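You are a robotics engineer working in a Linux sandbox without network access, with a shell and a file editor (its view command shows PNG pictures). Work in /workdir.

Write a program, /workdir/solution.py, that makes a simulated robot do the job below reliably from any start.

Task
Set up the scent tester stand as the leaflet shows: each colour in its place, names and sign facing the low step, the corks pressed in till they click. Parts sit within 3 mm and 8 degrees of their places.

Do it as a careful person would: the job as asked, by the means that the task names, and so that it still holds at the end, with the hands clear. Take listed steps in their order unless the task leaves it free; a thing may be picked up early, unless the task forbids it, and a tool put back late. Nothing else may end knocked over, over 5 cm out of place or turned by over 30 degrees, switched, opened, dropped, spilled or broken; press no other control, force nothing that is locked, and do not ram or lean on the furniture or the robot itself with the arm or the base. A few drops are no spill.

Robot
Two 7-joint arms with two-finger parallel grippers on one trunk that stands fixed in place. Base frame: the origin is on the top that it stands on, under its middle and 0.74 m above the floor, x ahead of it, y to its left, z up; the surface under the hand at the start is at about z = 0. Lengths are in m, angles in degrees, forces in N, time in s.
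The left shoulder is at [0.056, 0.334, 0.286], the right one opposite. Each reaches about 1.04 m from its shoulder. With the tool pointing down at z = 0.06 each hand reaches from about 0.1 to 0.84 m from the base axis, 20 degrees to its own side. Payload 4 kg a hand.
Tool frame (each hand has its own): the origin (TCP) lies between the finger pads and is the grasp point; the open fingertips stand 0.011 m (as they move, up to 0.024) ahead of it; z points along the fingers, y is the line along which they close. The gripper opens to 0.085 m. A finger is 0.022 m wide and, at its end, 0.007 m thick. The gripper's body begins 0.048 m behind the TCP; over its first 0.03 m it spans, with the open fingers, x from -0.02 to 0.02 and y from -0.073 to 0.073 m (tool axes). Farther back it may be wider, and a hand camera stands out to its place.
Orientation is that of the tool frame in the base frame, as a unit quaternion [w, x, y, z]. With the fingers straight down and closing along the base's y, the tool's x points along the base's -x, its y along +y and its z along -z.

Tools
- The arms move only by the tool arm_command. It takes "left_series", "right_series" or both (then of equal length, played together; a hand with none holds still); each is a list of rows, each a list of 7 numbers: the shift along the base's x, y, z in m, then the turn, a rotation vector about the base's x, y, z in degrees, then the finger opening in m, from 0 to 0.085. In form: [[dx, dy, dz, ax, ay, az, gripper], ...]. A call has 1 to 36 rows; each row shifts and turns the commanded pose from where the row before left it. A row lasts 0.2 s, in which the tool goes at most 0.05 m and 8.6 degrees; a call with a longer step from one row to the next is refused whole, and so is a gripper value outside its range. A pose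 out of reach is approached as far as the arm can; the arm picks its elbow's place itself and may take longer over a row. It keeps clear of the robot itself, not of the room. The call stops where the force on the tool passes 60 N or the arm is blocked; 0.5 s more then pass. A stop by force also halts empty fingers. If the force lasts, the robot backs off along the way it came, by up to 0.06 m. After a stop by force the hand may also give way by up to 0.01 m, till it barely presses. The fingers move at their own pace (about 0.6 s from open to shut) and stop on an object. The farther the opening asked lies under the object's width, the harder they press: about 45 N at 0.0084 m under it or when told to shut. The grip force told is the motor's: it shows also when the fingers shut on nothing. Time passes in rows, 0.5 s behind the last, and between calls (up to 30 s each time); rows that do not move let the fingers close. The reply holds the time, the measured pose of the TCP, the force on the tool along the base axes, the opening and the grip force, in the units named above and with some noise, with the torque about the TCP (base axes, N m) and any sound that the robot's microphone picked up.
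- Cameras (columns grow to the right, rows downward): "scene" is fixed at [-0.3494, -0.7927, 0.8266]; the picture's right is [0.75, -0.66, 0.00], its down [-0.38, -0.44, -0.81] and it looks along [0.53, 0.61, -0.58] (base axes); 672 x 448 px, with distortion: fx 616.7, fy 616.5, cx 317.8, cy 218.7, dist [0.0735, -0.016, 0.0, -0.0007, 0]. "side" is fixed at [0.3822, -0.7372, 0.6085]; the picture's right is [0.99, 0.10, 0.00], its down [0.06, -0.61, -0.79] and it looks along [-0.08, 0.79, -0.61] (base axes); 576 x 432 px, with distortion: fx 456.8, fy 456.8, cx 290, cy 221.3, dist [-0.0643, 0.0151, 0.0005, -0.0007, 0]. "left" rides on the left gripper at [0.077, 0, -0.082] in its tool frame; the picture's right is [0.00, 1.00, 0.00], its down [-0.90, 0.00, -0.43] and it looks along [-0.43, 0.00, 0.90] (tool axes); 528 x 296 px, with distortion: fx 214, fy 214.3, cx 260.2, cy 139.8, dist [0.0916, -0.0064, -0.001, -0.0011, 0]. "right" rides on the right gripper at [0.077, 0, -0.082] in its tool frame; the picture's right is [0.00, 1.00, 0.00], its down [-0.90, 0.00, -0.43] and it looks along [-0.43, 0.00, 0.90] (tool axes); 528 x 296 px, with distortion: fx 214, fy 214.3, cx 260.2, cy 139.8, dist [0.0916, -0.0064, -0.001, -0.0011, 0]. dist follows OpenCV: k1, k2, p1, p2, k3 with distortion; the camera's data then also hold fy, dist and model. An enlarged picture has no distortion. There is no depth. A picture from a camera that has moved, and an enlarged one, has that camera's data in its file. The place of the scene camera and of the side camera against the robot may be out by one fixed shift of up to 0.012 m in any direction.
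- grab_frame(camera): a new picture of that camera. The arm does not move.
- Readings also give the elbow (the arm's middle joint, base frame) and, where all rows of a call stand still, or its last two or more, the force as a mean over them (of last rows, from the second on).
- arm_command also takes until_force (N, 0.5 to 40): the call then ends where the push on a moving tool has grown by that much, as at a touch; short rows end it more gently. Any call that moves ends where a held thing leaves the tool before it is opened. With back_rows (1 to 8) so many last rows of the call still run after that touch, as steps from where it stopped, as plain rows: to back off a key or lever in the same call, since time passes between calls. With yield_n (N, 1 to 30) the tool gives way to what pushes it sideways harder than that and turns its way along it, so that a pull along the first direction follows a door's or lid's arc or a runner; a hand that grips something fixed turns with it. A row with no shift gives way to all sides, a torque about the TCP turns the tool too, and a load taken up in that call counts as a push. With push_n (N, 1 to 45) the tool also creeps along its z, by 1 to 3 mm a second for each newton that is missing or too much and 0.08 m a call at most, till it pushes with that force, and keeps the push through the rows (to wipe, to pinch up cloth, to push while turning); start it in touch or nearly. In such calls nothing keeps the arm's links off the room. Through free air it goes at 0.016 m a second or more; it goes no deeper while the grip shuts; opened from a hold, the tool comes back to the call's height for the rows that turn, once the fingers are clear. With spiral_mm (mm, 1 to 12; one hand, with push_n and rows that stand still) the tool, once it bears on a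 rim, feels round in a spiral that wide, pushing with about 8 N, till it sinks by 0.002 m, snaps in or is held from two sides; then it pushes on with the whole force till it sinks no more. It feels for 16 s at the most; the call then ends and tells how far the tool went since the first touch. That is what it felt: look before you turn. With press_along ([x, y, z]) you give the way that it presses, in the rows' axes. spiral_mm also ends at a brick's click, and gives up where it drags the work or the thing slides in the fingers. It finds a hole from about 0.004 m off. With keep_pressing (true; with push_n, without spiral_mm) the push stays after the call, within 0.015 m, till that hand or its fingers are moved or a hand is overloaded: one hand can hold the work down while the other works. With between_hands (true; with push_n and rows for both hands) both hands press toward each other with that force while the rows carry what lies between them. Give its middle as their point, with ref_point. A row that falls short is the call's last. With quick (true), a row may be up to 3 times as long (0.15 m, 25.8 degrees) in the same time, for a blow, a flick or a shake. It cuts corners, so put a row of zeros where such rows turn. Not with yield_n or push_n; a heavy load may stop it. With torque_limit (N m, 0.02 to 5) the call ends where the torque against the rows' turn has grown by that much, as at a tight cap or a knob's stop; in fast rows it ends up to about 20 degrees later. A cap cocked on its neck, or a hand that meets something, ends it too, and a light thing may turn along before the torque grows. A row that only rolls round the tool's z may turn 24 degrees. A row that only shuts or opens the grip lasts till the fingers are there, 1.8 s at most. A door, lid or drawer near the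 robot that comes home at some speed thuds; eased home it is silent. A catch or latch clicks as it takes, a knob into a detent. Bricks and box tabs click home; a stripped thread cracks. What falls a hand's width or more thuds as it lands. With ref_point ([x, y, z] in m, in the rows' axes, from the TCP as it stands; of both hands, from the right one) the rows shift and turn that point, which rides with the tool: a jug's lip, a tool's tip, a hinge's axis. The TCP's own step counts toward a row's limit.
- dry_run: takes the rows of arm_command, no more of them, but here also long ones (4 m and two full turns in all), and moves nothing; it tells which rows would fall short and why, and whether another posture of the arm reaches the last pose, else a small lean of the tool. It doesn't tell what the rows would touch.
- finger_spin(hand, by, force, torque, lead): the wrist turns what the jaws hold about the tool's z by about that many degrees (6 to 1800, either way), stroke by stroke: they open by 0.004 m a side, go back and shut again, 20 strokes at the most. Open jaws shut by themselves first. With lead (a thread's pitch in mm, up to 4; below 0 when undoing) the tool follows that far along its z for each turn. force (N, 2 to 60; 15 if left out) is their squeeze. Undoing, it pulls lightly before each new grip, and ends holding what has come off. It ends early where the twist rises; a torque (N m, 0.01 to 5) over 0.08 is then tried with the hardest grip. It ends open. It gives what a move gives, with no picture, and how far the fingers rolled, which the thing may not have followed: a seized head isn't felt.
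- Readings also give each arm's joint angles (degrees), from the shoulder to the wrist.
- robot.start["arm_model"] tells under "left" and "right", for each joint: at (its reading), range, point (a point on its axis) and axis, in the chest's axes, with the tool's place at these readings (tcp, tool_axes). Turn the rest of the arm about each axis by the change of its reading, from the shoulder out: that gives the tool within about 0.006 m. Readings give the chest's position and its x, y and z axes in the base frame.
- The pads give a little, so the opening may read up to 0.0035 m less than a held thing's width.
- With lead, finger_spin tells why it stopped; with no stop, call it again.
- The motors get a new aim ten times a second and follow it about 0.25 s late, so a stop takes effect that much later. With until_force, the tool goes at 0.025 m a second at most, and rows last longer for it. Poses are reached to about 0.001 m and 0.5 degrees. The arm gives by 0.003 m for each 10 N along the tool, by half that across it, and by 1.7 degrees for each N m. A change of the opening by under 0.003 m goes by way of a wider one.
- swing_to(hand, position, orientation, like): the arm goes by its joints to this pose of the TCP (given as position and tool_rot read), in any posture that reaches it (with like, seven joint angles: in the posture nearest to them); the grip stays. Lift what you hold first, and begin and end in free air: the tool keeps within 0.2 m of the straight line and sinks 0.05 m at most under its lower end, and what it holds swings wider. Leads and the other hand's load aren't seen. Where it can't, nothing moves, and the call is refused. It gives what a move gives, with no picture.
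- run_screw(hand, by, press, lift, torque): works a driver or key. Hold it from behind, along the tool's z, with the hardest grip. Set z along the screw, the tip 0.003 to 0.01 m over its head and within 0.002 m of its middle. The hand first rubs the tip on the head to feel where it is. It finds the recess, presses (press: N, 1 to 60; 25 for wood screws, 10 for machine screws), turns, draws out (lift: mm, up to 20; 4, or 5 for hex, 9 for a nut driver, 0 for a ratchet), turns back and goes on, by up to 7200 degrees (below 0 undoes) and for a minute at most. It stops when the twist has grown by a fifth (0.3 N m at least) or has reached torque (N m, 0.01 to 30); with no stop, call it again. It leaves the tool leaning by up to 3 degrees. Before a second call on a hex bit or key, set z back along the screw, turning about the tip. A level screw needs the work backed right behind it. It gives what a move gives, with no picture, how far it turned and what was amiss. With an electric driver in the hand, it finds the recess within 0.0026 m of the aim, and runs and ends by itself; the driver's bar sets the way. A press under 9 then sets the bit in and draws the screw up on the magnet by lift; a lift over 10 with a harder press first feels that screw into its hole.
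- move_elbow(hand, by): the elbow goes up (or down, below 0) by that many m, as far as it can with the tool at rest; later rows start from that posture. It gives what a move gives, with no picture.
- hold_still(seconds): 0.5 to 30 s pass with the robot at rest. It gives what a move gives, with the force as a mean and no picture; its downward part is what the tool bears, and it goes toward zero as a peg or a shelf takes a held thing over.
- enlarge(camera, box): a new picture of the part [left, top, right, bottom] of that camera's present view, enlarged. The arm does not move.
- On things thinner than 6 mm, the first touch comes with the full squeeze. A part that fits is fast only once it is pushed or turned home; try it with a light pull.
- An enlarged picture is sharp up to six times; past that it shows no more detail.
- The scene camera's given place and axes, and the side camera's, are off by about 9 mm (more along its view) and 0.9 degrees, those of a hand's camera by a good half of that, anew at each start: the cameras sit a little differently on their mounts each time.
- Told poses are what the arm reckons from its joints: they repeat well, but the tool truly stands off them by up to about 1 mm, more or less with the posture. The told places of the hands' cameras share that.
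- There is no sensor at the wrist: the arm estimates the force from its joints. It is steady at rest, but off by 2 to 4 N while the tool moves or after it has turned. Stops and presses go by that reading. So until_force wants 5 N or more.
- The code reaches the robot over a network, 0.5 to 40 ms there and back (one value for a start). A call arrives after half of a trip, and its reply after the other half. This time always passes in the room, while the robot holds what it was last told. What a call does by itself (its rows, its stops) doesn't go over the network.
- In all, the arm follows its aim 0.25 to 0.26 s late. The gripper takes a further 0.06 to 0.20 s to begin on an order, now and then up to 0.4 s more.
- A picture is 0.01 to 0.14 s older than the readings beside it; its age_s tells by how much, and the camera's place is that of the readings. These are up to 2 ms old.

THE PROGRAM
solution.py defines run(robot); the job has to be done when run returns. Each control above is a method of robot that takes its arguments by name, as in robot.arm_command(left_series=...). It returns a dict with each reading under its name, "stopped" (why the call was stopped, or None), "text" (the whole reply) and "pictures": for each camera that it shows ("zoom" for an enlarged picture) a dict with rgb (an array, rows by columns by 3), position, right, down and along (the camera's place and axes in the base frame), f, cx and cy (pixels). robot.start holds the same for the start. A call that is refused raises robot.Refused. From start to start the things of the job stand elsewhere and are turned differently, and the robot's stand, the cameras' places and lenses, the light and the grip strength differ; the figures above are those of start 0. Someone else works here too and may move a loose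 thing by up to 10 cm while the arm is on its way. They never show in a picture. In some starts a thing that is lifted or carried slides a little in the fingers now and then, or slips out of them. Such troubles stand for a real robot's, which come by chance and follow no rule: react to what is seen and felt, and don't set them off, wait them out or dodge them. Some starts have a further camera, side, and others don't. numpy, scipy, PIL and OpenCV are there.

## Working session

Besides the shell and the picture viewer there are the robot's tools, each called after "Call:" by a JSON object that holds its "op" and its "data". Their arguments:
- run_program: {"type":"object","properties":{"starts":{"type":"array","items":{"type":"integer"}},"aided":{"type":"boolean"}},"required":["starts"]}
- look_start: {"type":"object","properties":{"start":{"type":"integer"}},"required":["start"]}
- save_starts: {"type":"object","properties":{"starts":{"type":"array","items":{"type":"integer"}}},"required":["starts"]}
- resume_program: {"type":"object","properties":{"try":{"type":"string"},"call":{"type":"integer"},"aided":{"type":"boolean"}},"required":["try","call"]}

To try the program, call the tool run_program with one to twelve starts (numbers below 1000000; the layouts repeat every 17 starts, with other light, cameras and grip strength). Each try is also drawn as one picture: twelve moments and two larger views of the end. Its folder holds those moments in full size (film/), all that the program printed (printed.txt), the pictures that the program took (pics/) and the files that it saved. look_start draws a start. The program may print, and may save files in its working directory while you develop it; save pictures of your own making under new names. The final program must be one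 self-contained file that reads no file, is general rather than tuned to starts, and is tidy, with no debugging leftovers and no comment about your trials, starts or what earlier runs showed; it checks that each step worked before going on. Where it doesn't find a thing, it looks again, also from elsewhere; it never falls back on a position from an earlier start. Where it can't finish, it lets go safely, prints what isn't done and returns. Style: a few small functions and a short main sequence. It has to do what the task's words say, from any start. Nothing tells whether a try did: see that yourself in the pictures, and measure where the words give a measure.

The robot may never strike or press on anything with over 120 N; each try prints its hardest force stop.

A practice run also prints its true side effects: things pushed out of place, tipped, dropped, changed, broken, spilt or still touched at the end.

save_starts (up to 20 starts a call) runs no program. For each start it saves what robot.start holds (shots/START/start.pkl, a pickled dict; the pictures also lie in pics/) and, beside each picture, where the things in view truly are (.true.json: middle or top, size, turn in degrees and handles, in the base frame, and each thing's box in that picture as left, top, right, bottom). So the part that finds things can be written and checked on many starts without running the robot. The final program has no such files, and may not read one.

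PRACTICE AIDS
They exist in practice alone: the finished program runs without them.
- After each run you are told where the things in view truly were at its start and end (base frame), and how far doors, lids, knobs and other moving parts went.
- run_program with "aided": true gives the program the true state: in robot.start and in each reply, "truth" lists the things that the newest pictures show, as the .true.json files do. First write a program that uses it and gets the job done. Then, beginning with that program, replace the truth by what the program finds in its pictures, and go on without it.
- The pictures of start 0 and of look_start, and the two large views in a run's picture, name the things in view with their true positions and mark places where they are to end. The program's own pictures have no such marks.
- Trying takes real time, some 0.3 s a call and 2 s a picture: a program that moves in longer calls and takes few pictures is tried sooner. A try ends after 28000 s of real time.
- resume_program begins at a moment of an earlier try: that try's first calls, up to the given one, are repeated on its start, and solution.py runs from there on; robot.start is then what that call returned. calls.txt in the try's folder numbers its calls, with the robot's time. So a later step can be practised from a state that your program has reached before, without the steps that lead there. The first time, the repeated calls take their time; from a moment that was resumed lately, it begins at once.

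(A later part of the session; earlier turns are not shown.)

View /tmp/a.png

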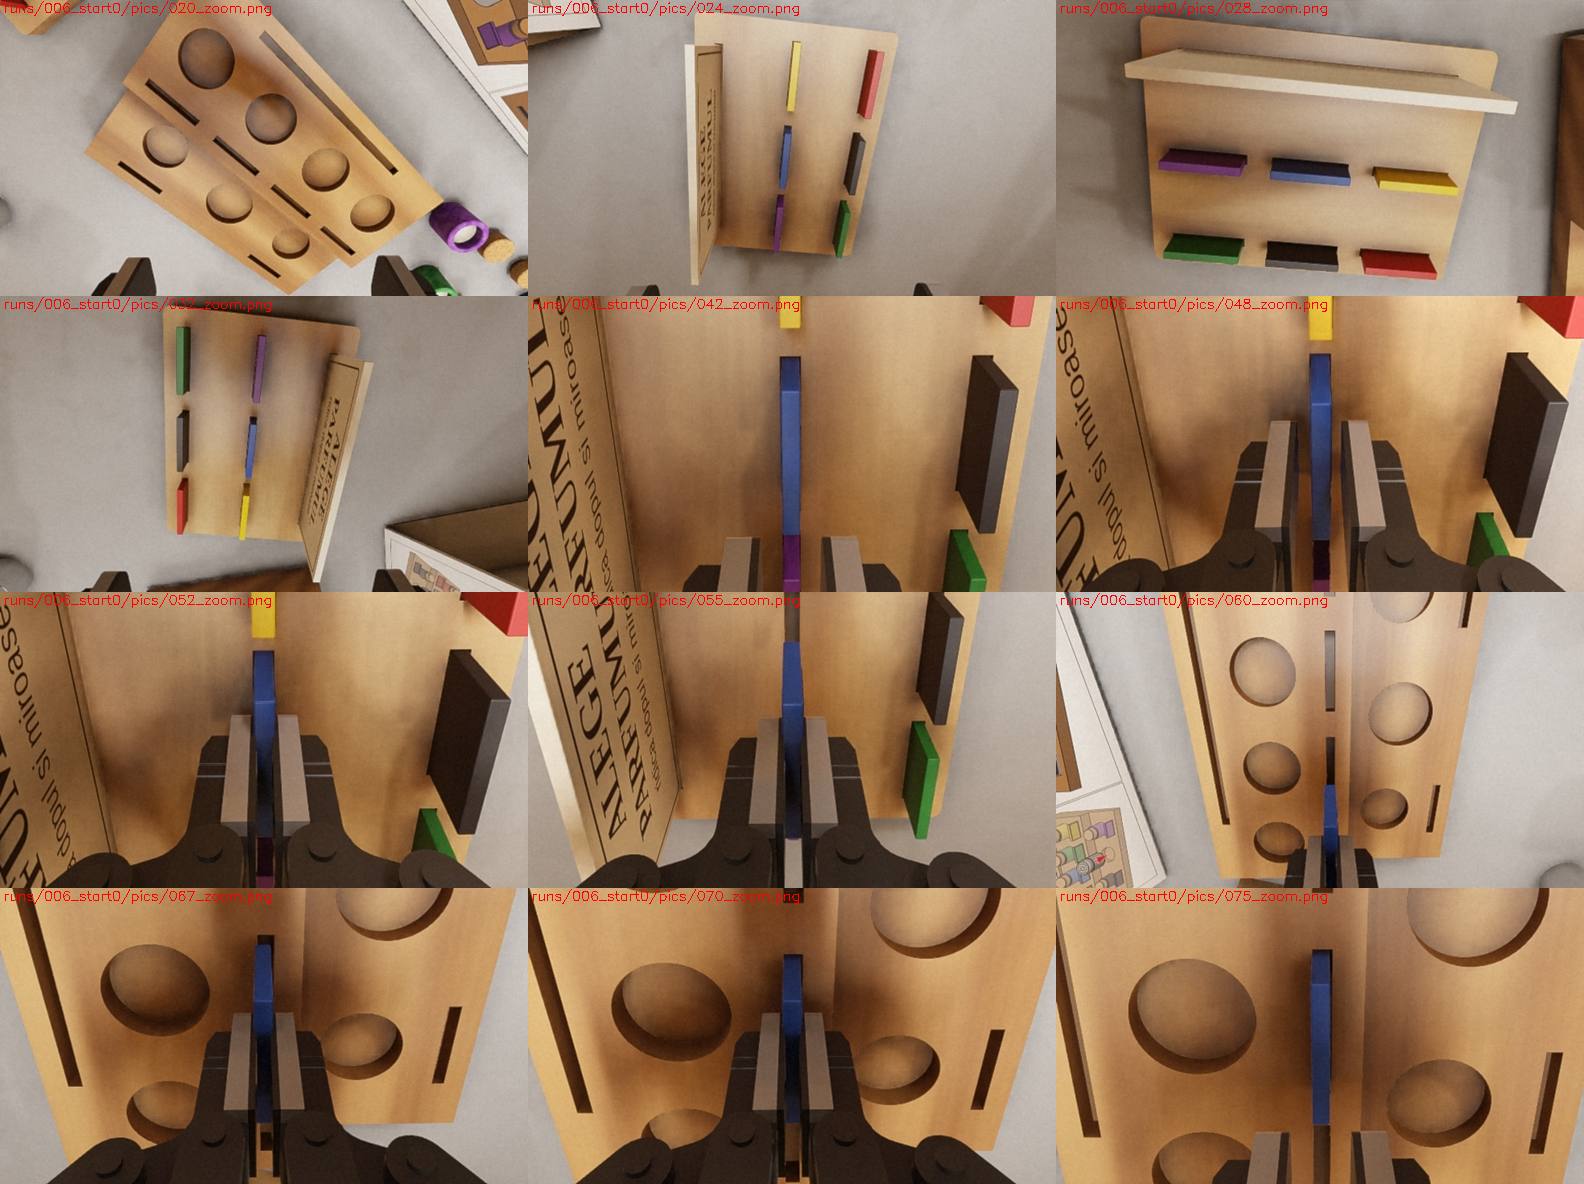

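```bash
cd /workdir && cat src/a_head.py && cat src/b_vision.py
```

```text
"""Sets up the scent tester stand as its leaflet shows. Lengths are in m, angles in degrees.

A pose is a 4 x 4 matrix. A part's own frame lies in the middle of its underside, with z up;
the writing on a plate, and the block's low step, face its -y.
"""
import itertools
from collections import namedtuple

import cv2
import numpy as np
from scipy import fft, ndimage
from scipy.optimize import least_squares, linear_sum_assignment
from scipy.spatial.transform import Rotation

# ---------------------------------------------------------------- geometry


def shift(x=0.0, y=0.0, z=0.0):
    pose = np.eye(4)
    pose[:3, 3] = x, y, z
    return pose


def turn(x=0.0, y=0.0, z=0.0):
    pose = np.eye(4)
    pose[:3, :3] = cv2.Rodrigues(np.radians([x, y, z], dtype=float))[0]
    return pose


def flat(x, y, yaw):
    return shift(x, y) @ turn(z=yaw)


def nudge(step):
    """A small change of pose: three shifts in mm, then a rotation vector."""
    return shift(*np.asarray(step[:3]) / 1000) @ turn(*step[3:])


def apply(pose, points):
    return np.asarray(points) @ pose[:3, :3].T + pose[:3, 3]


def wrap(angle):
    return (angle + 180) % 360 - 180


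def heading(vector):
    return np.degrees(np.arctan2(vector[1], vector[0]))


def gap(a, b):
    """The level distance between two poses."""
    return np.linalg.norm(a[:2, 3] - b[:2, 3])


def corners(xs, ys, zs):
    return np.array(list(itertools.product(xs, ys, zs)), float)


inverse = np.linalg.inv

# ---------------------------------------------------------------- edge models
# A model has a row for each edge point: its place, the edge's direction, and 1 where the
# surface on the edge's right is known to be the brighter one.


def ring(radius, z, x=0.0, y=0.0, count=32, hollow=0):
    a = (np.arange(count) + 0.5) * 2 * np.pi / count
    c, s, zero = np.cos(a), np.sin(a), 0 * a
    return np.column_stack([x + radius * c, y + radius * s, z + zero, -s, c, zero, hollow + zero])


def line(a, b, spacing=0.005, hollow=0):
    a, b = np.array(a, float), np.array(b, float)
    length = np.linalg.norm(b - a)
    t = np.linspace(0, 1, max(3, round(length / spacing) + 1))[1:-1, None]
    return np.hstack([a + t * (b - a), 0 * t + (b - a) / length, 0 * t + hollow])


def rectangle(width, depth, z, x=0.0, y=0.0, spacing=0.005, hollow=0):
    ends = [(x + i * width / 2, y + j * depth / 2, z) for i, j in ((1, -1), (1, 1), (-1, 1), (-1, -1))]
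    return np.vstack([line(ends[k - 1], ends[k], spacing, hollow) for k in range(4)])


def placed(pose, model):
    return np.hstack([apply(pose, model[:, :3]), model[:, 3:6] @ pose[:3, :3].T, model[:, 6:]])


# ---------------------------------------------------------------- the kit

Shape = namedtuple('Shape', 'length width height round')
SHAPES = {'plaque': Shape(0.044, 0.005, 0.034, False), 'sign': Shape(0.150, 0.005, 0.090, False),
          'jar': Shape(0.038, 0.038, 0.038, True), 'cork': Shape(0.032, 0.032, 0.019, True),
          'shaker': Shape(0.044, 0.044, 0.048, True)}
HIGH, LOW, RACK_TOP = 0.046, 0.022, 0.018
# The leaflet's plan, in the block's frame: x, the jar's y, the plaque's y and the step's height.
PLAN = {'red': (-0.093, 0.043, 0.003, HIGH), 'blue': (-0.031, 0.043, 0.003, HIGH),
        'green': (0.031, 0.043, 0.003, HIGH), 'yellow': (0.093, 0.043, 0.003, HIGH),
        'black': (-0.078, -0.041, -0.081, LOW), 'purple': (0.078, -0.041, -0.081, LOW)}
SIGN_Y, SHAKER_Y = 0.081, -0.047
RACK_SLOTS = [(x, y) for y in (-0.055, 0.0) for x in (0.06, 0.0, -0.06)]
RACK_SIGN_Y, RACK_FLOOR = 0.055, 0.006

BLOCK_EDGES = np.vstack(
    [ring(0.0196, z, x, y, 24, 1) for x, y, _, z in PLAN.values()]
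    + [rectangle(0.0452, 0.0059, z, x, y, hollow=1) for x, _, y, z in PLAN.values()]
    + [ring(0.0226, LOW, 0, SHAKER_Y, 24, 1), rectangle(0.1512, 0.0059, HIGH, 0, SIGN_Y, 0.008, 1),
       rectangle(0.256, 0.104, HIGH, 0, 0.042, 0.01), line((-0.128, -0.094, LOW), (0.128, -0.094, LOW), 0.01)]
    + [line((x, -0.094, LOW), (x, -0.01, LOW), 0.01) for x in (-0.128, 0.128)])
TOPS = {'plaque': rectangle(0.044, 0.005, 0.034, spacing=0.002),
        'sign': rectangle(0.150, 0.005, 0.090, spacing=0.002),
        'jar': np.vstack([ring(0.019, 0.038), ring(0.0145, 0.038)]),
        'cork': ring(0.016, 0.019), 'shaker': ring(0.022, 0.048)}
RACK_EDGES = np.vstack(
    [rectangle(0.188, 0.143, RACK_TOP, spacing=0.01),
     rectangle(0.150, 0.005, 0.096, 0, RACK_SIGN_Y, 0.01)]
    + [rectangle(0.044, 0.005, 0.040, x, y, 0.008) for x, y in RACK_SLOTS])


def on_leaflet(x, up):
    return x, up * 0.5, 0.002 + up * 0.866


LEAFLET_EDGES = np.vstack([line(on_leaflet(a, up), on_leaflet(b, up), 0.01) for a, b, up in (
    (-0.21, 0.21, 0), (0.057, 0.196, 0.0125), (0.057, 0.196, 0.114), (-0.2, 0.2, 0.138))])

# ---------------------------------------------------------------- pictures

CELL = 0.002
GRID = np.stack(np.meshgrid(np.arange(-0.16, 0.80, CELL), np.arange(-0.672, 0.672, CELL),
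                            indexing='ij'), axis=-1)


class View:
    """A picture with its camera. `mount` is how the camera truly sits against its told pose."""

    def __init__(self, picture, mount=np.zeros(6)):
        self.data, self.rgb = picture, picture['rgb'].astype(np.float32)
        self.told = shift(*picture['position'])
        axes = np.column_stack([picture['right'], picture['down'], picture['along']])
        self.told[:3, :3] = Rotation.from_matrix(axes).as_matrix()
        self.free = np.ones(self.rgb.shape[:2], np.uint8)
        self.remount(mount)

    def remount(self, mount):
        self.pose = self.told @ nudge(mount)
        self.layers = {}
        return self

    def project(self, points):
        x, y, z = np.moveaxis((points - self.pose[:3, 3]) @ self.pose[:3, :3], -1, 0)
        x, y = x / np.maximum(z, 1e-3), y / np.maximum(z, 1e-3)
        k1, k2, p1, p2, k3 = self.data.get('dist', np.zeros(5))
        r = np.minimum(x * x + y * y, 3)
        g = 1 + r * (k1 + r * (k2 + r * k3))
        u = self.data['f'] * (x * g + 2 * p1 * x * y + p2 * (r + 2 * x * x)) + self.data['cx']
        v = self.data.get('fy', self.data['f']) * (y * g + p1 * (r + 2 * y * y) + 2 * p2 * x * y)
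        return np.clip(np.stack([u, v + self.data['cy']], axis=-1), -1e4, 1e4)

    def sample(self, pixels):
        return cv2.remap(self.rgb, pixels.astype(np.float32), None, cv2.INTER_CUBIC,
                         borderMode=cv2.BORDER_REPLICATE)

    def shows(self, pixels):
        return cv2.remap(self.free, pixels.astype(np.float32), None, cv2.INTER_NEAREST) > 0

    def hide(self, solids):
        """Marks what lies behind these convex solids (each a set of points) as not seen."""
        for points in solids:
            hull = cv2.convexHull(self.project(points).round().astype(np.int32))
            cv2.fillConvexPoly(self.free, hull, 0)
        return self

    def colours(self, points):
        pixels = self.project(points)[None]
        return self.sample(pixels)[self.shows(pixels)]

    def layer(self, z):
        """Edge directions, as doubled angles in complex form, on the level plane at height z."""
        if z not in self.layers:
            pixels = self.project(np.dstack([GRID, np.full(GRID.shape[:2], z)]))
            image = self.sample(pixels)
            slope = cv2.Scharr(image, -1, 0, 1, scale=1 / 32) + 1j * cv2.Scharr(image, -1, 1, 0, scale=1 / 32)
            doubled = (slope * slope).sum(axis=2)
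            self.layers[z] = (doubled / (np.abs(doubled) + 30) * self.shows(pixels)).astype(np.complex64)
        return self.layers[z]


def match_maps(views, model, yaws):
    """Yields, for each yaw, how well the model's level edges match at each cell, summed over views."""
    heights = model[:, 2].round(3)
    spectra = {z: fft.fft2(sum(view.layer(z) for view in views)) for z in np.unique(heights)}
    for yaw in yaws:
        edges, total = placed(turn(z=yaw), model), 0
        for z, spectrum in spectra.items():
            rows, kernel = edges[heights == z], np.zeros_like(spectrum)
            np.add.at(kernel, tuple((rows[:, :2] / CELL).round().astype(int).T),
                      -(rows[:, 3] + 1j * rows[:, 4]) ** 2)
            total = total + spectrum * fft.fft2(kernel).conj()
        yield fft.ifft2(total).real / len(model)


def search(views, model, yaws):
    """The pose on the table at which the model matches best."""
    best = max((scores.max(), scores.argmax(), yaw)
               for yaw, scores in zip(yaws, match_maps(views, model, yaws)))
    return flat(*GRID.reshape(-1, 2)[best[1]], best[2])


def find_edges(view, edges, reach):
    """For each edge point: the strongest edge within reach (pixels), its normal and a weight."""
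    pixels = view.project(edges[:, :3])
    along = view.project(edges[:, :3] + 1e-4 * edges[:, 3:6]) - pixels
    along /= np.linalg.norm(along, axis=1, keepdims=True) + 1e-12
    normal = along[:, ::-1] * (-1, 1)
    steps = np.arange(-reach - 1.5, reach + 1.6, 0.5)
    probes = pixels[:, None] + steps[:, None] * normal[:, None]
    profile = sum(view.sample(probes + k * along[:, None]) for k in (-1, 0, 1)) / 3
    slope = (profile[:, 4:] - profile[:, :-4] + profile[:, 3:-1] - profile[:, 1:-3]) / 3
    strength = np.linalg.norm(slope, axis=2) * (edges[:, 6:] * slope.sum(axis=2) >= 0)
    before, at, after, steps = strength[:, :-2], strength[:, 1:-1], strength[:, 2:], steps[3:-3]
    peaks = at * (at >= before) * (at >= after) * (1 - 0.5 * (steps / reach) ** 2)
    k = np.arange(len(edges)), peaks.argmax(axis=1)
    offset = steps[k[1]] + 0.25 * (before - after)[k] / np.minimum((before - 2 * at + after)[k], -1e-6)
    seen = view.shows(probes[:, len(steps) // 2 + np.array([0, 6])]).all(axis=1)
    found = seen & (peaks[k] > 4)
    return pixels + (found * offset)[:, None] * normal, normal, found * np.sqrt(np.minimum(at[k] / 25, 1)), seen


def fit(scene, spread, reaches):
    """Adjusts numbers (from 0, each expected within its spread) till scene(numbers), a list of
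    (view, edges), lies on the pictured edges. Returns them and the share of edges that do."""
    spread = np.asarray(spread, float)
    x = np.zeros(len(spread))
    for reach in reaches:
        targets = [find_edges(view, edges, reach) for view, edges in scene(x * spread)]
        weight, seen = (np.concatenate([t[k] for t in targets]) for k in (2, 3))

        def misses(x):
            return np.concatenate([((view.project(edges[:, :3]) - t[0]) * t[1]).sum(axis=1)
                                   for (view, edges), t in zip(scene(x * spread), targets)])

        x = least_squares(lambda x: np.append(weight * misses(x), 0.3 * x), x,
                          loss='cauchy', f_scale=max(reach / 5, 0.3), max_nfev=8).x
    return x * spread, np.sum((weight > 0) & (np.abs(misses(x)) < 1)) / max(seen.sum(), len(seen) / 6)


def fit_pose(views, model, pose, spread, reaches):
    """Fits a pose; spread is in mm and degrees, in the model's axes, with 0 for what is known."""
    free = np.flatnonzero(spread)

    def moved(x):
        return pose @ nudge(x @ np.eye(6)[free])

    x, share = fit(lambda x: [(view, placed(moved(x), model)) for view in views], np.take(spread, free), reaches)
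    return moved(x), share
```

```bash
cd /workdir && cat src/c_arm.py && cat dev/tail.py && cat /tmp/explore.py && cat dev/io_.py tr.py mont.py
```

```text
# ---------------------------------------------------------------- the arms

UPPER_ARM, FOREARM, WRIST = 0.4208, 0.3144, 0.3095
SIDES = {'left': 1, 'right': -1}
JOINT_LOW = np.array([-175, -126, -175, 2, -175, -117, -175])
JOINT_HIGH = np.array([175, 126, 175, 145, 175, 117, 175])
PARKED = np.array([0, -15, 0, 60, 0, 85, 0])
DOWN = turn(x=180)
Solid = namedtuple('Solid', 'pose shape')


class Trouble(Exception):
    """A step did not work."""


def fingertip(opening):
    """How far the fingertips stand ahead of the TCP."""
    return np.sqrt(0.057 ** 2 - (opening / 2 - 0.006) ** 2) - 0.0328


def finger_solids(opening):
    inner, tip, solids = opening / 2, fingertip(opening), []
    for side in (1, -1):
        def level(half_x, near, far, z):
            return corners((-half_x, half_x), (side * near, side * far), (z,))
        joint = level(0.019, inner, inner + 0.031, tip - 0.047)
        solids += [np.vstack([level(0.011, inner, inner + 0.007, tip), level(0.011, inner, inner + 0.007, tip - 0.006)]),
                   np.vstack([level(0.011, inner, inner + 0.013, tip - 0.006), level(0.011, inner, inner + 0.013, tip - 0.047)]),
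                   np.vstack([joint, level(0.019, 0.005, 0.062 + 0.18 * opening, -0.062 - 0.3 * opening)])]
    return solids


def box(xs, ys, zs):
    return np.vstack([corners(xs, ys, (z,)) for z in zs])


def skin(solids):
    """Points spread over solids, each given as two rectangles of four corners."""
    blends = [np.kron([1 - t, t], np.kron([1 - a, a], [1 - b, b]))
              for t in np.linspace(0, 1, 7) for a in (0, 0.5, 1) for b in (0, 0.5, 1)]
    return np.vstack([np.array(blends) @ solid for solid in solids])


HAND_BODY = np.vstack(
    [skin([box((-0.055, 0.055), (-0.02, 0.02), (-0.079, -0.117)), box((0.055, 0.1), (-0.02, 0.02), (-0.078, -0.115)),
           box((0.04, 0.083), (-0.047, 0.047), (-0.133, -0.175))])]
    + [ring(0.04 if z > -0.13 else 0.048 if z > -0.25 else 0.066, z, count=12)[:, :3]
       for z in np.arange(-0.085, -0.38, -0.03)])


def hand_points(opening):
    return np.vstack([skin(finger_solids(opening)), HAND_BODY])


def clearance(points, solids):
    """The least distance from the points to upright boxes and cylinders; below 0 inside one."""
    least, middle = 0.05, points.mean(axis=0)
    span = np.linalg.norm(points - middle, axis=1).max()
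    for pose, shape in solids:
        if np.linalg.norm(apply(pose, (0, 0, shape.height / 2)) - middle) > span + least + max(shape[:3]):
            continue
        x, y, z = ((points - pose[:3, 3]) @ pose[:3, :3]).T
        sides = [np.hypot(x, y) - shape.length / 2] if shape.round else [
            np.abs(x) - shape.length / 2, np.abs(y) - shape.width / 2]
        out = np.array(sides + [np.abs(z - shape.height / 2) - shape.height / 2])
        least = min(least, (np.linalg.norm(np.maximum(out, 0), axis=0) + np.minimum(out.max(axis=0), 0)).min())
    return least


def euler_zyz(pose, near):
    """Angles about z, y and z that give the pose's turn, the first within 90 of `near`."""
    first, second = heading(pose[:, 2]), np.degrees(np.arccos(np.clip(pose[2, 2], -1, 1)))
    if abs(wrap(first - near)) > 90:
        first, second = wrap(first + 180), -second
    return [first, second, heading((turn(y=-second) @ turn(z=-first) @ pose)[:, 0])]


def shifted(pose, dz):
    return shift(z=dz) @ pose


class Arm:
    """One arm with its gripper and camera."""

    def __init__(self, robot, name):
        self.robot, self.name, self.side = robot, name, SIDES[name]
        self.shoulder = shift(0.06, 0.33 * self.side, 0.2858)
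        self.signs = np.array([-self.side, 1, self.side, 1, self.side, 1, self.side])
        self.mount, self.opening, self.reading = np.zeros(6), 0.085, robot.start

    def read(self, what):
        return np.array(self.reading[f'{self.name}_{what}'])

    @property
    def pose(self):
        pose = shift(*self.read('position'))
        pose[:3, :3] = Rotation.from_quat(self.read('tool_rot'), scalar_first=True).as_matrix()
        return pose

    def pose_at(self, joints):
        q = joints * self.signs
        return (self.shoulder @ turn(z=q[0]) @ turn(y=q[1]) @ turn(z=q[2]) @ shift(z=UPPER_ARM) @ turn(y=q[3])
                @ shift(z=FOREARM) @ turn(z=q[4]) @ turn(y=q[5]) @ turn(z=q[6] + 180) @ shift(z=WRIST))

    def joints_at(self, pose, swivel=0):
        """Elbow-up joint angles for the pose, or None if one would be at its limit."""
        wrist = apply(pose, (0, 0, -WRIST)) - self.shoulder[:3, 3]
        far = np.linalg.norm(wrist)
        if not 0.2 < far < UPPER_ARM + FOREARM - 0.01:
            return None
        bend, rise, slope = np.degrees(np.arccos([
            (far ** 2 - UPPER_ARM ** 2 - FOREARM ** 2) / (2 * UPPER_ARM * FOREARM),
            (far ** 2 + UPPER_ARM ** 2 - FOREARM ** 2) / (2 * UPPER_ARM * far), wrist[2] / far]))
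        upper = turn(z=heading(wrist)) @ turn(y=slope) @ turn(z=swivel) @ turn(y=-rise)
        hand = (upper @ turn(y=bend)).T @ pose @ turn(z=180)
        joints = np.array(euler_zyz(upper, heading(wrist)) + [bend] + euler_zyz(hand, 0)) * self.signs
        return joints if np.all((joints > JOINT_LOW + 4) & (joints < JOINT_HIGH - 4)) else None

    def swing(self, pose, joints):
        quaternion = Rotation.from_matrix(pose[:3, :3]).as_quat(scalar_first=True)
        try:
            self.reading = self.robot.swing_to(hand=self.name, position=pose[:3, 3].tolist(),
                                               orientation=quaternion.tolist(), like=joints.tolist())
        except self.robot.Refused as refusal:
            raise Trouble(f'the {self.name} arm could not swing: {refusal}') from refusal
        if self.reading['stopped']:
            raise Trouble(f'the {self.name} arm was stopped: {self.reading["stopped"]}')

    def rows(self, pose, step):
        way = pose[:3, 3] - self.pose[:3, 3]
        twist = Rotation.from_matrix(pose[:3, :3] @ self.pose[:3, :3].T).as_rotvec(degrees=True)
        count = int(np.clip(np.ceil(max(np.linalg.norm(way) / step, np.linalg.norm(twist) / 6)), 1, 36))
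        return [[*(way / count).tolist(), *(twist / count).tolist(), self.opening]] * count

    def command(self, rows, **options):
        """Plays rows; returns why they were stopped, or None."""
        self.reading = self.robot.arm_command(**{f'{self.name}_series': rows}, **options)
        return self.reading['stopped']

    def move(self, pose, step=0.02, **options):
        return self.command(self.rows(pose, step), **options)

    def can_move(self, pose):
        return 'fall short' not in self.robot.dry_run(**{f'{self.name}_series': self.rows(pose, 0.02)})['text']

    def settle(self, pose):
        """Goes to the pose through free air, and corrects till it is there."""
        for _ in range(4):
            if self.move(pose):
                raise Trouble(f'the {self.name} arm was stopped: {self.reading["stopped"]}')
            miss = inverse(pose) @ self.pose
            if np.linalg.norm(miss[:3, 3]) < 0.00025 and np.abs(miss[:3, :3] - np.eye(3)).max() < 0.003:
                return
        if np.linalg.norm(miss[:3, 3]) > 0.002:
            raise Trouble(f'the {self.name} arm fell short')

    def grip(self, opening):
        self.opening = float(opening)
        self.command([[0, 0, 0, 0, 0, 0, self.opening]])

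    def look(self, points=None):
        """A picture with the arm at rest: the whole one, or enlarged round the points."""
        self.reading = self.robot.hold_still(seconds=0.5)
        if points is None:
            picture = self.robot.grab_frame(camera=self.name)['pictures'][self.name]
        else:
            whole = View(self.robot.start['pictures'][self.name])
            whole.pose = self.pose @ self.camera @ nudge(self.mount)
            pixels, size = whole.project(points), np.array(whole.free.shape[::-1])
            low, high = np.clip([pixels.min(axis=0) - 8, pixels.max(axis=0) + 8], 0, size)
            half = size / 2 * np.clip(((high - low) / size).max(), 1 / 4, 0.95)
            middle = np.clip((low + high) / 2, half, size - half)
            frame = np.round([*(middle - half), *(middle + half)]).astype(int).tolist()
            picture = self.robot.enlarge(camera=self.name, box=frame)['pictures']['zoom']
        fingers = finger_solids(float(self.read('width')))
        return View(picture, self.mount).hide([apply(self.pose, solid) for solid in fingers])

    @property
    def camera(self):
        """The camera's told pose in the tool frame."""
        return shift(0.077, 0, -0.082) @ turn(y=-25.5) @ turn(z=90)


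# ---- development wrapper
import pickle as _pickle, time as _time, traceback as _tb
_log = open('log.txt', 'w')
np.set_printoptions(precision=4, suppress=True, linewidth=200)
def note(*a):
    print(*a, file=_log, flush=True)
def xyy(p):
    return np.array([*(p[:3, 3] * 1000), heading(p[:, 0])]).round(2)
def six(p):
    return np.array([*(p[:3, 3] * 1000), *Rotation.from_matrix(p[:3, :3]).as_rotvec(degrees=True)]).round(2)
class _Proxy:
    def __init__(s, robot):
        s.r, s.start, s.Refused, s.n, s.rec = robot, robot.start, robot.Refused, 0, []
    def __getattr__(s, name):
        def call(**kw):
            s.n += 1
            try:
                r = getattr(s.r, name)(**kw)
            except s.Refused as e:
                note(f'  #{s.n} {name} REFUSED {e}'); s.rec.append((name, kw, str(e))); raise
            keep = dict(r)
            if r.get('pictures'):
                keep['pictures'] = {k: {**p, 'rgb': cv2.imencode('.png', p['rgb'])[1]} for k, p in r['pictures'].items()}
            s.rec.append((name, kw, keep))
            h = kw.get('hand') or kw.get('camera') or ('left' if 'left_series' in kw else 'right')
            extra = {k: v for k, v in r.items() if not k.startswith(('left_', 'right_', 'chest', 'text', 'truth', 'time', 'stopped', 'pictures', 'left joints', 'right joints', 'taken')) and 'times; it' not in k}
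            opts = {k: v for k, v in kw.items() if not k.endswith('series') and k not in ('hand', 'position', 'orientation', 'like', 'camera')}
            if name != 'hold_still':
                note(f'  #{s.n} {name[:7]} {h[0]}', opts or '', *([f"t={r['time']} p={r[h+'_position']} F={r[h+'_contact_force']} w={r[h+'_width']} g={r[h+'_grasp_force']}"] if 'time' in r else []), 'STOP ' + str(r['stopped']) if r.get('stopped') else '', extra or '')
            return r
        return call
_run = run
def run(robot):
    p = _Proxy(robot)
    try:
        _run(p)
    except BaseException:
        note(_tb.format_exc()); raise
    finally:
        _pickle.dump((robot.start, p.rec), open('rec.pkl', 'wb'))
def hover(arm,pose):
    arm.swing(pose,arm.joints_at(pose))
def go(arm,x,y,z,yaw,lean=0):
    hover(arm,shift(x,y,z)@turn(z=yaw)@DOWN@turn(y=lean))
def calibrate(arm,block):
    az=heading(block[:3,3]-arm.shoulder[:3,3]); V=[]
    for d,side in((-90,.05),(-90,-.05),(0,0),(90,0)):
        hover(arm,shift(block[0,3],block[1,3],.19)@turn(z=az+d*arm.side)@DOWN@shift(.025,side))
        V.append(arm.look(placed(block,BLOCK_EDGES)[:,:3]))
    def mv(x): return block@nudge([x[6],x[7],0,0,0,x[8]])
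    x,sh=fit(lambda x:[(v.remount(x[:6]),placed(mv(x),BLOCK_EDGES)) for v in V],[4,4,4,.5,.5,.5,10,10,3],[20,16,12,8,6,4,3,2,2])
    arm.mount=x[:6]; note('calib',arm.name,x,sh,xyy(mv(x))); return mv(x)
def run(robot):
    T={t['name']:flat(*t['centre'][:2],t['yaw']) for t in robot.start['truth']}
    L,R=Arm(robot,'left'),Arm(robot,'right')
    note(six(inverse(L.pose@L.camera)@View(robot.start['pictures']['left']).told))
    go(R,.37,-.33,.36,0); R.swing(R.pose_at(PARKED),PARKED)
    go(L,.36,.3,.3,-90)
    B=calibrate(L,T['stepped tester block'])
    def closeups(arm,name,kind,yaws):
        P=T[name]; s=SHAPES[kind]
        for yaw,lean,back in yaws:
            go(arm,P[0,3],P[1,3],.17,yaw,lean)
            arm.settle(shift(P[0,3],P[1,3],s.height+.07)@turn(z=yaw)@DOWN@shift(back)@turn(y=lean))
            note(name,yaw); arm.look(apply(P,corners((-.03,.03),(-.03,.03),(0,s.height+.006))))
            arm.move(shifted(arm.pose,.06))
    def insert(arm,seat,G,depth,opening):
        go_to=seat@G; arm.move(shifted(arm.pose,.16-arm.pose[2,3])); hover(arm,shifted(go_to,.16-go_to[2,3]))
        arm.look(placed(B,BLOCK_EDGES)[:,:3])
        arm.settle(shifted(go_to,depth+.004)); arm.look(apply(arm.pose@inverse(G),corners((-.03,.03),(-.03,.03),(-.01,.045))))
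        arm.move(shifted(go_to,-.006),step=.002,until_force=8); arm.look(apply(arm.pose@inverse(G),corners((-.03,.03),(-.03,.03),(-.01,.045))))
        note('seated',six(inverse(seat)@arm.pose@inverse(G)),arm.read('mean force'))
        if opening:
            arm.grip(opening); arm.move(shifted(arm.pose,.06)); arm.look(apply(seat,corners((-.03,.03),(-.03,.03),(0,.045)))); arm.move(shifted(arm.pose,.06))
    def pick(arm,P,kind,yaw,deep,opening):
        s=SHAPES[kind]; G=turn(z=yaw)@shift(z=s.height-deep+fingertip(s.width))@DOWN
        hover(arm,shifted(P@G,.16-(P@G)[2,3])); arm.grip(opening); arm.settle(shifted(P@G,.055))
        pts=corners((-.03,.03),(-.03,.03),(0,s.height+.006))
        v=arm.look(apply(P,pts)); P,sh=fit_pose([v],TOPS[kind],P,[3,3,0,0,0,0 if s.round else 1],[12,8,4,2,2]); note(kind,xyy(P),sh)
        arm.settle(P@G); arm.look(apply(P,pts)); arm.grip(0); arm.look(apply(P,pts)); arm.move(shifted(arm.pose,.05),step=.01); arm.look(apply(arm.pose@inverse(G),pts)); return G
    P=T['blue name plaque']
    for yaw in(-100,-10,80):
        go(L,P[0,3],P[1,3],.2,yaw); L.look(placed(P,RACK_EDGES)[:,:3])
    G=pick(L,shifted(P,.006),'plaque',0,.012,.012)
    insert(L,B@shift(-.031,.003,HIGH-.012),G,.012,.012)
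    closeups(L,'steel shaker','shaker',[(-60,0,0),(40,0,0),(-60,-30,.01)])
    G=pick(L,T['steel shaker'],'shaker',-60,.02,.065)
    insert(L,B@shift(0,SHAKER_Y,LOW-.01)@turn(z=90-heading(G[:,0])),G,.01,.052)
    go(L,.37,.33,.36,0); L.swing(L.pose_at(PARKED),PARKED); go(R,.37,-.33,.36,0); go(R,.36,-.1,.3,0)
    B=calibrate(R,B)
    closeups(R,'blue scent tester','jar',[(90,0,0),(-60,0,0),(90,-30,.01)])
    T['tester cork']=flat(.452,-.288,0) 
    closeups(R,'tester cork','cork',[(90,0,0),(-60,0,0),(90,-30,.01)])
    G=pick(R,flat(*T['blue scent tester'][:2,3],0),'jar',0,.02,.06)
    insert(R,B@shift(-.031,.043,HIGH-.01)@turn(z=90),G,.01,.046)
    G=pick(R,T['tester cork'],'cork',0,.009,.05)
    seat=B@shift(-.031,.043,HIGH-.01+.038-.007)@turn(z=90)
    insert(R,seat,G,.007,0)
    for f in(10,15,20,25,30,40):
        R.command([[0,0,0,0,0,0,0]]*8,push_n=f); note(R.reading['text'][-200:]); note('pressed',f,six(inverse(seat)@R.pose@inverse(G)))
        R.look(apply(seat,corners((-.03,.03),(-.03,.03),(-.02,.025))))
    R.grip(.045); R.move(shifted(R.pose,.06)); R.look(apply(seat,corners((-.03,.03),(-.03,.03),(-.03,.025))))
import json,glob,cv2,numpy as np,os
def load(path):
    path=path[:-4] if path.endswith('.png') else path
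    d=json.load(open(path+'.json'))
    d={k:(np.array(v) if isinstance(v,list) else v) for k,v in d.items()}
    d['rgb']=cv2.imread(path+'.png')[:,:,::-1].copy()
    return d
def pics(run,suffix=''):
    return [p for p in sorted(glob.glob(f'runs/{run}/pics/*{suffix}.png')) if '/000_' not in p]
def save(path,rgb): cv2.imwrite(path,np.clip(rgb,0,255).astype(np.uint8)[:,:,::-1])
def tile(ims,cols):
    H=max(i.shape[0] for i in ims);W=max(i.shape[1] for i in ims)
    M=np.zeros(((len(ims)+cols-1)//cols*H,cols*W,3),np.uint8)
    for k,i in enumerate(ims): M[k//cols*H:k//cols*H+i.shape[0],k%cols*W:k%cols*W+i.shape[1]]=np.clip(i,0,255)
    return M
import json,glob,pickle,sys
def truth(s):
    T={}
    for f in glob.glob(f'shots/{s}/pics/*.true.json'):
        for t in json.load(open(f))['things']:
            T[(t['name'],tuple(t.get('centre',t.get('top',[]))))]=t
    return sorted(T.values(),key=lambda t:t['name'])
if __name__=='__main__':
  for s in map(int,sys.argv[1:]):
    st=pickle.load(open(f'shots/{s}/start.pkl','rb'))
    print('==',s,st['left_position'],st['right_position'],st['left_tool_rot'],st['right_tool_rot'],st['chest position'],list(st['pictures']))
    for t in truth(s):
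        if 'plaque' in t['name'] and 'red' not in t['name'] and s>1: continue
        print('  ',t['name'],t.get('centre'),t['size'] if s<2 or 'block' in t['name'] else '',t['yaw'],{k:v for k,v in t.items() if k not in('name','centre','size','yaw','box','tilt','foot_top_z')} or '')
import sys,cv2,numpy as np
def mont(files,out,cols=3,w=None):
    ims=[cv2.imread(f) for f in files]
    if w: ims=[cv2.resize(i,(w,int(i.shape[0]*w/i.shape[1])),interpolation=cv2.INTER_AREA if i.shape[1]>w else cv2.INTER_CUBIC) for i in ims]
    H=max(i.shape[0] for i in ims);W=max(i.shape[1] for i in ims)
    rows=(len(ims)+cols-1)//cols
    M=np.zeros((rows*H,cols*W,3),np.uint8)
    for k,i in enumerate(ims):
        i=i.copy();cv2.putText(i,files[k][-34:],(3,12),0,0.45,(0,0,255),1)
        M[k//cols*H:k//cols*H+i.shape[0],k%cols*W:k%cols*W+i.shape[1]]=i
    cv2.imwrite(out,M)
if __name__=='__main__':
    mont(sys.argv[4:],sys.argv[1],int(sys.argv[2]),int(sys.argv[3]) or None)
```

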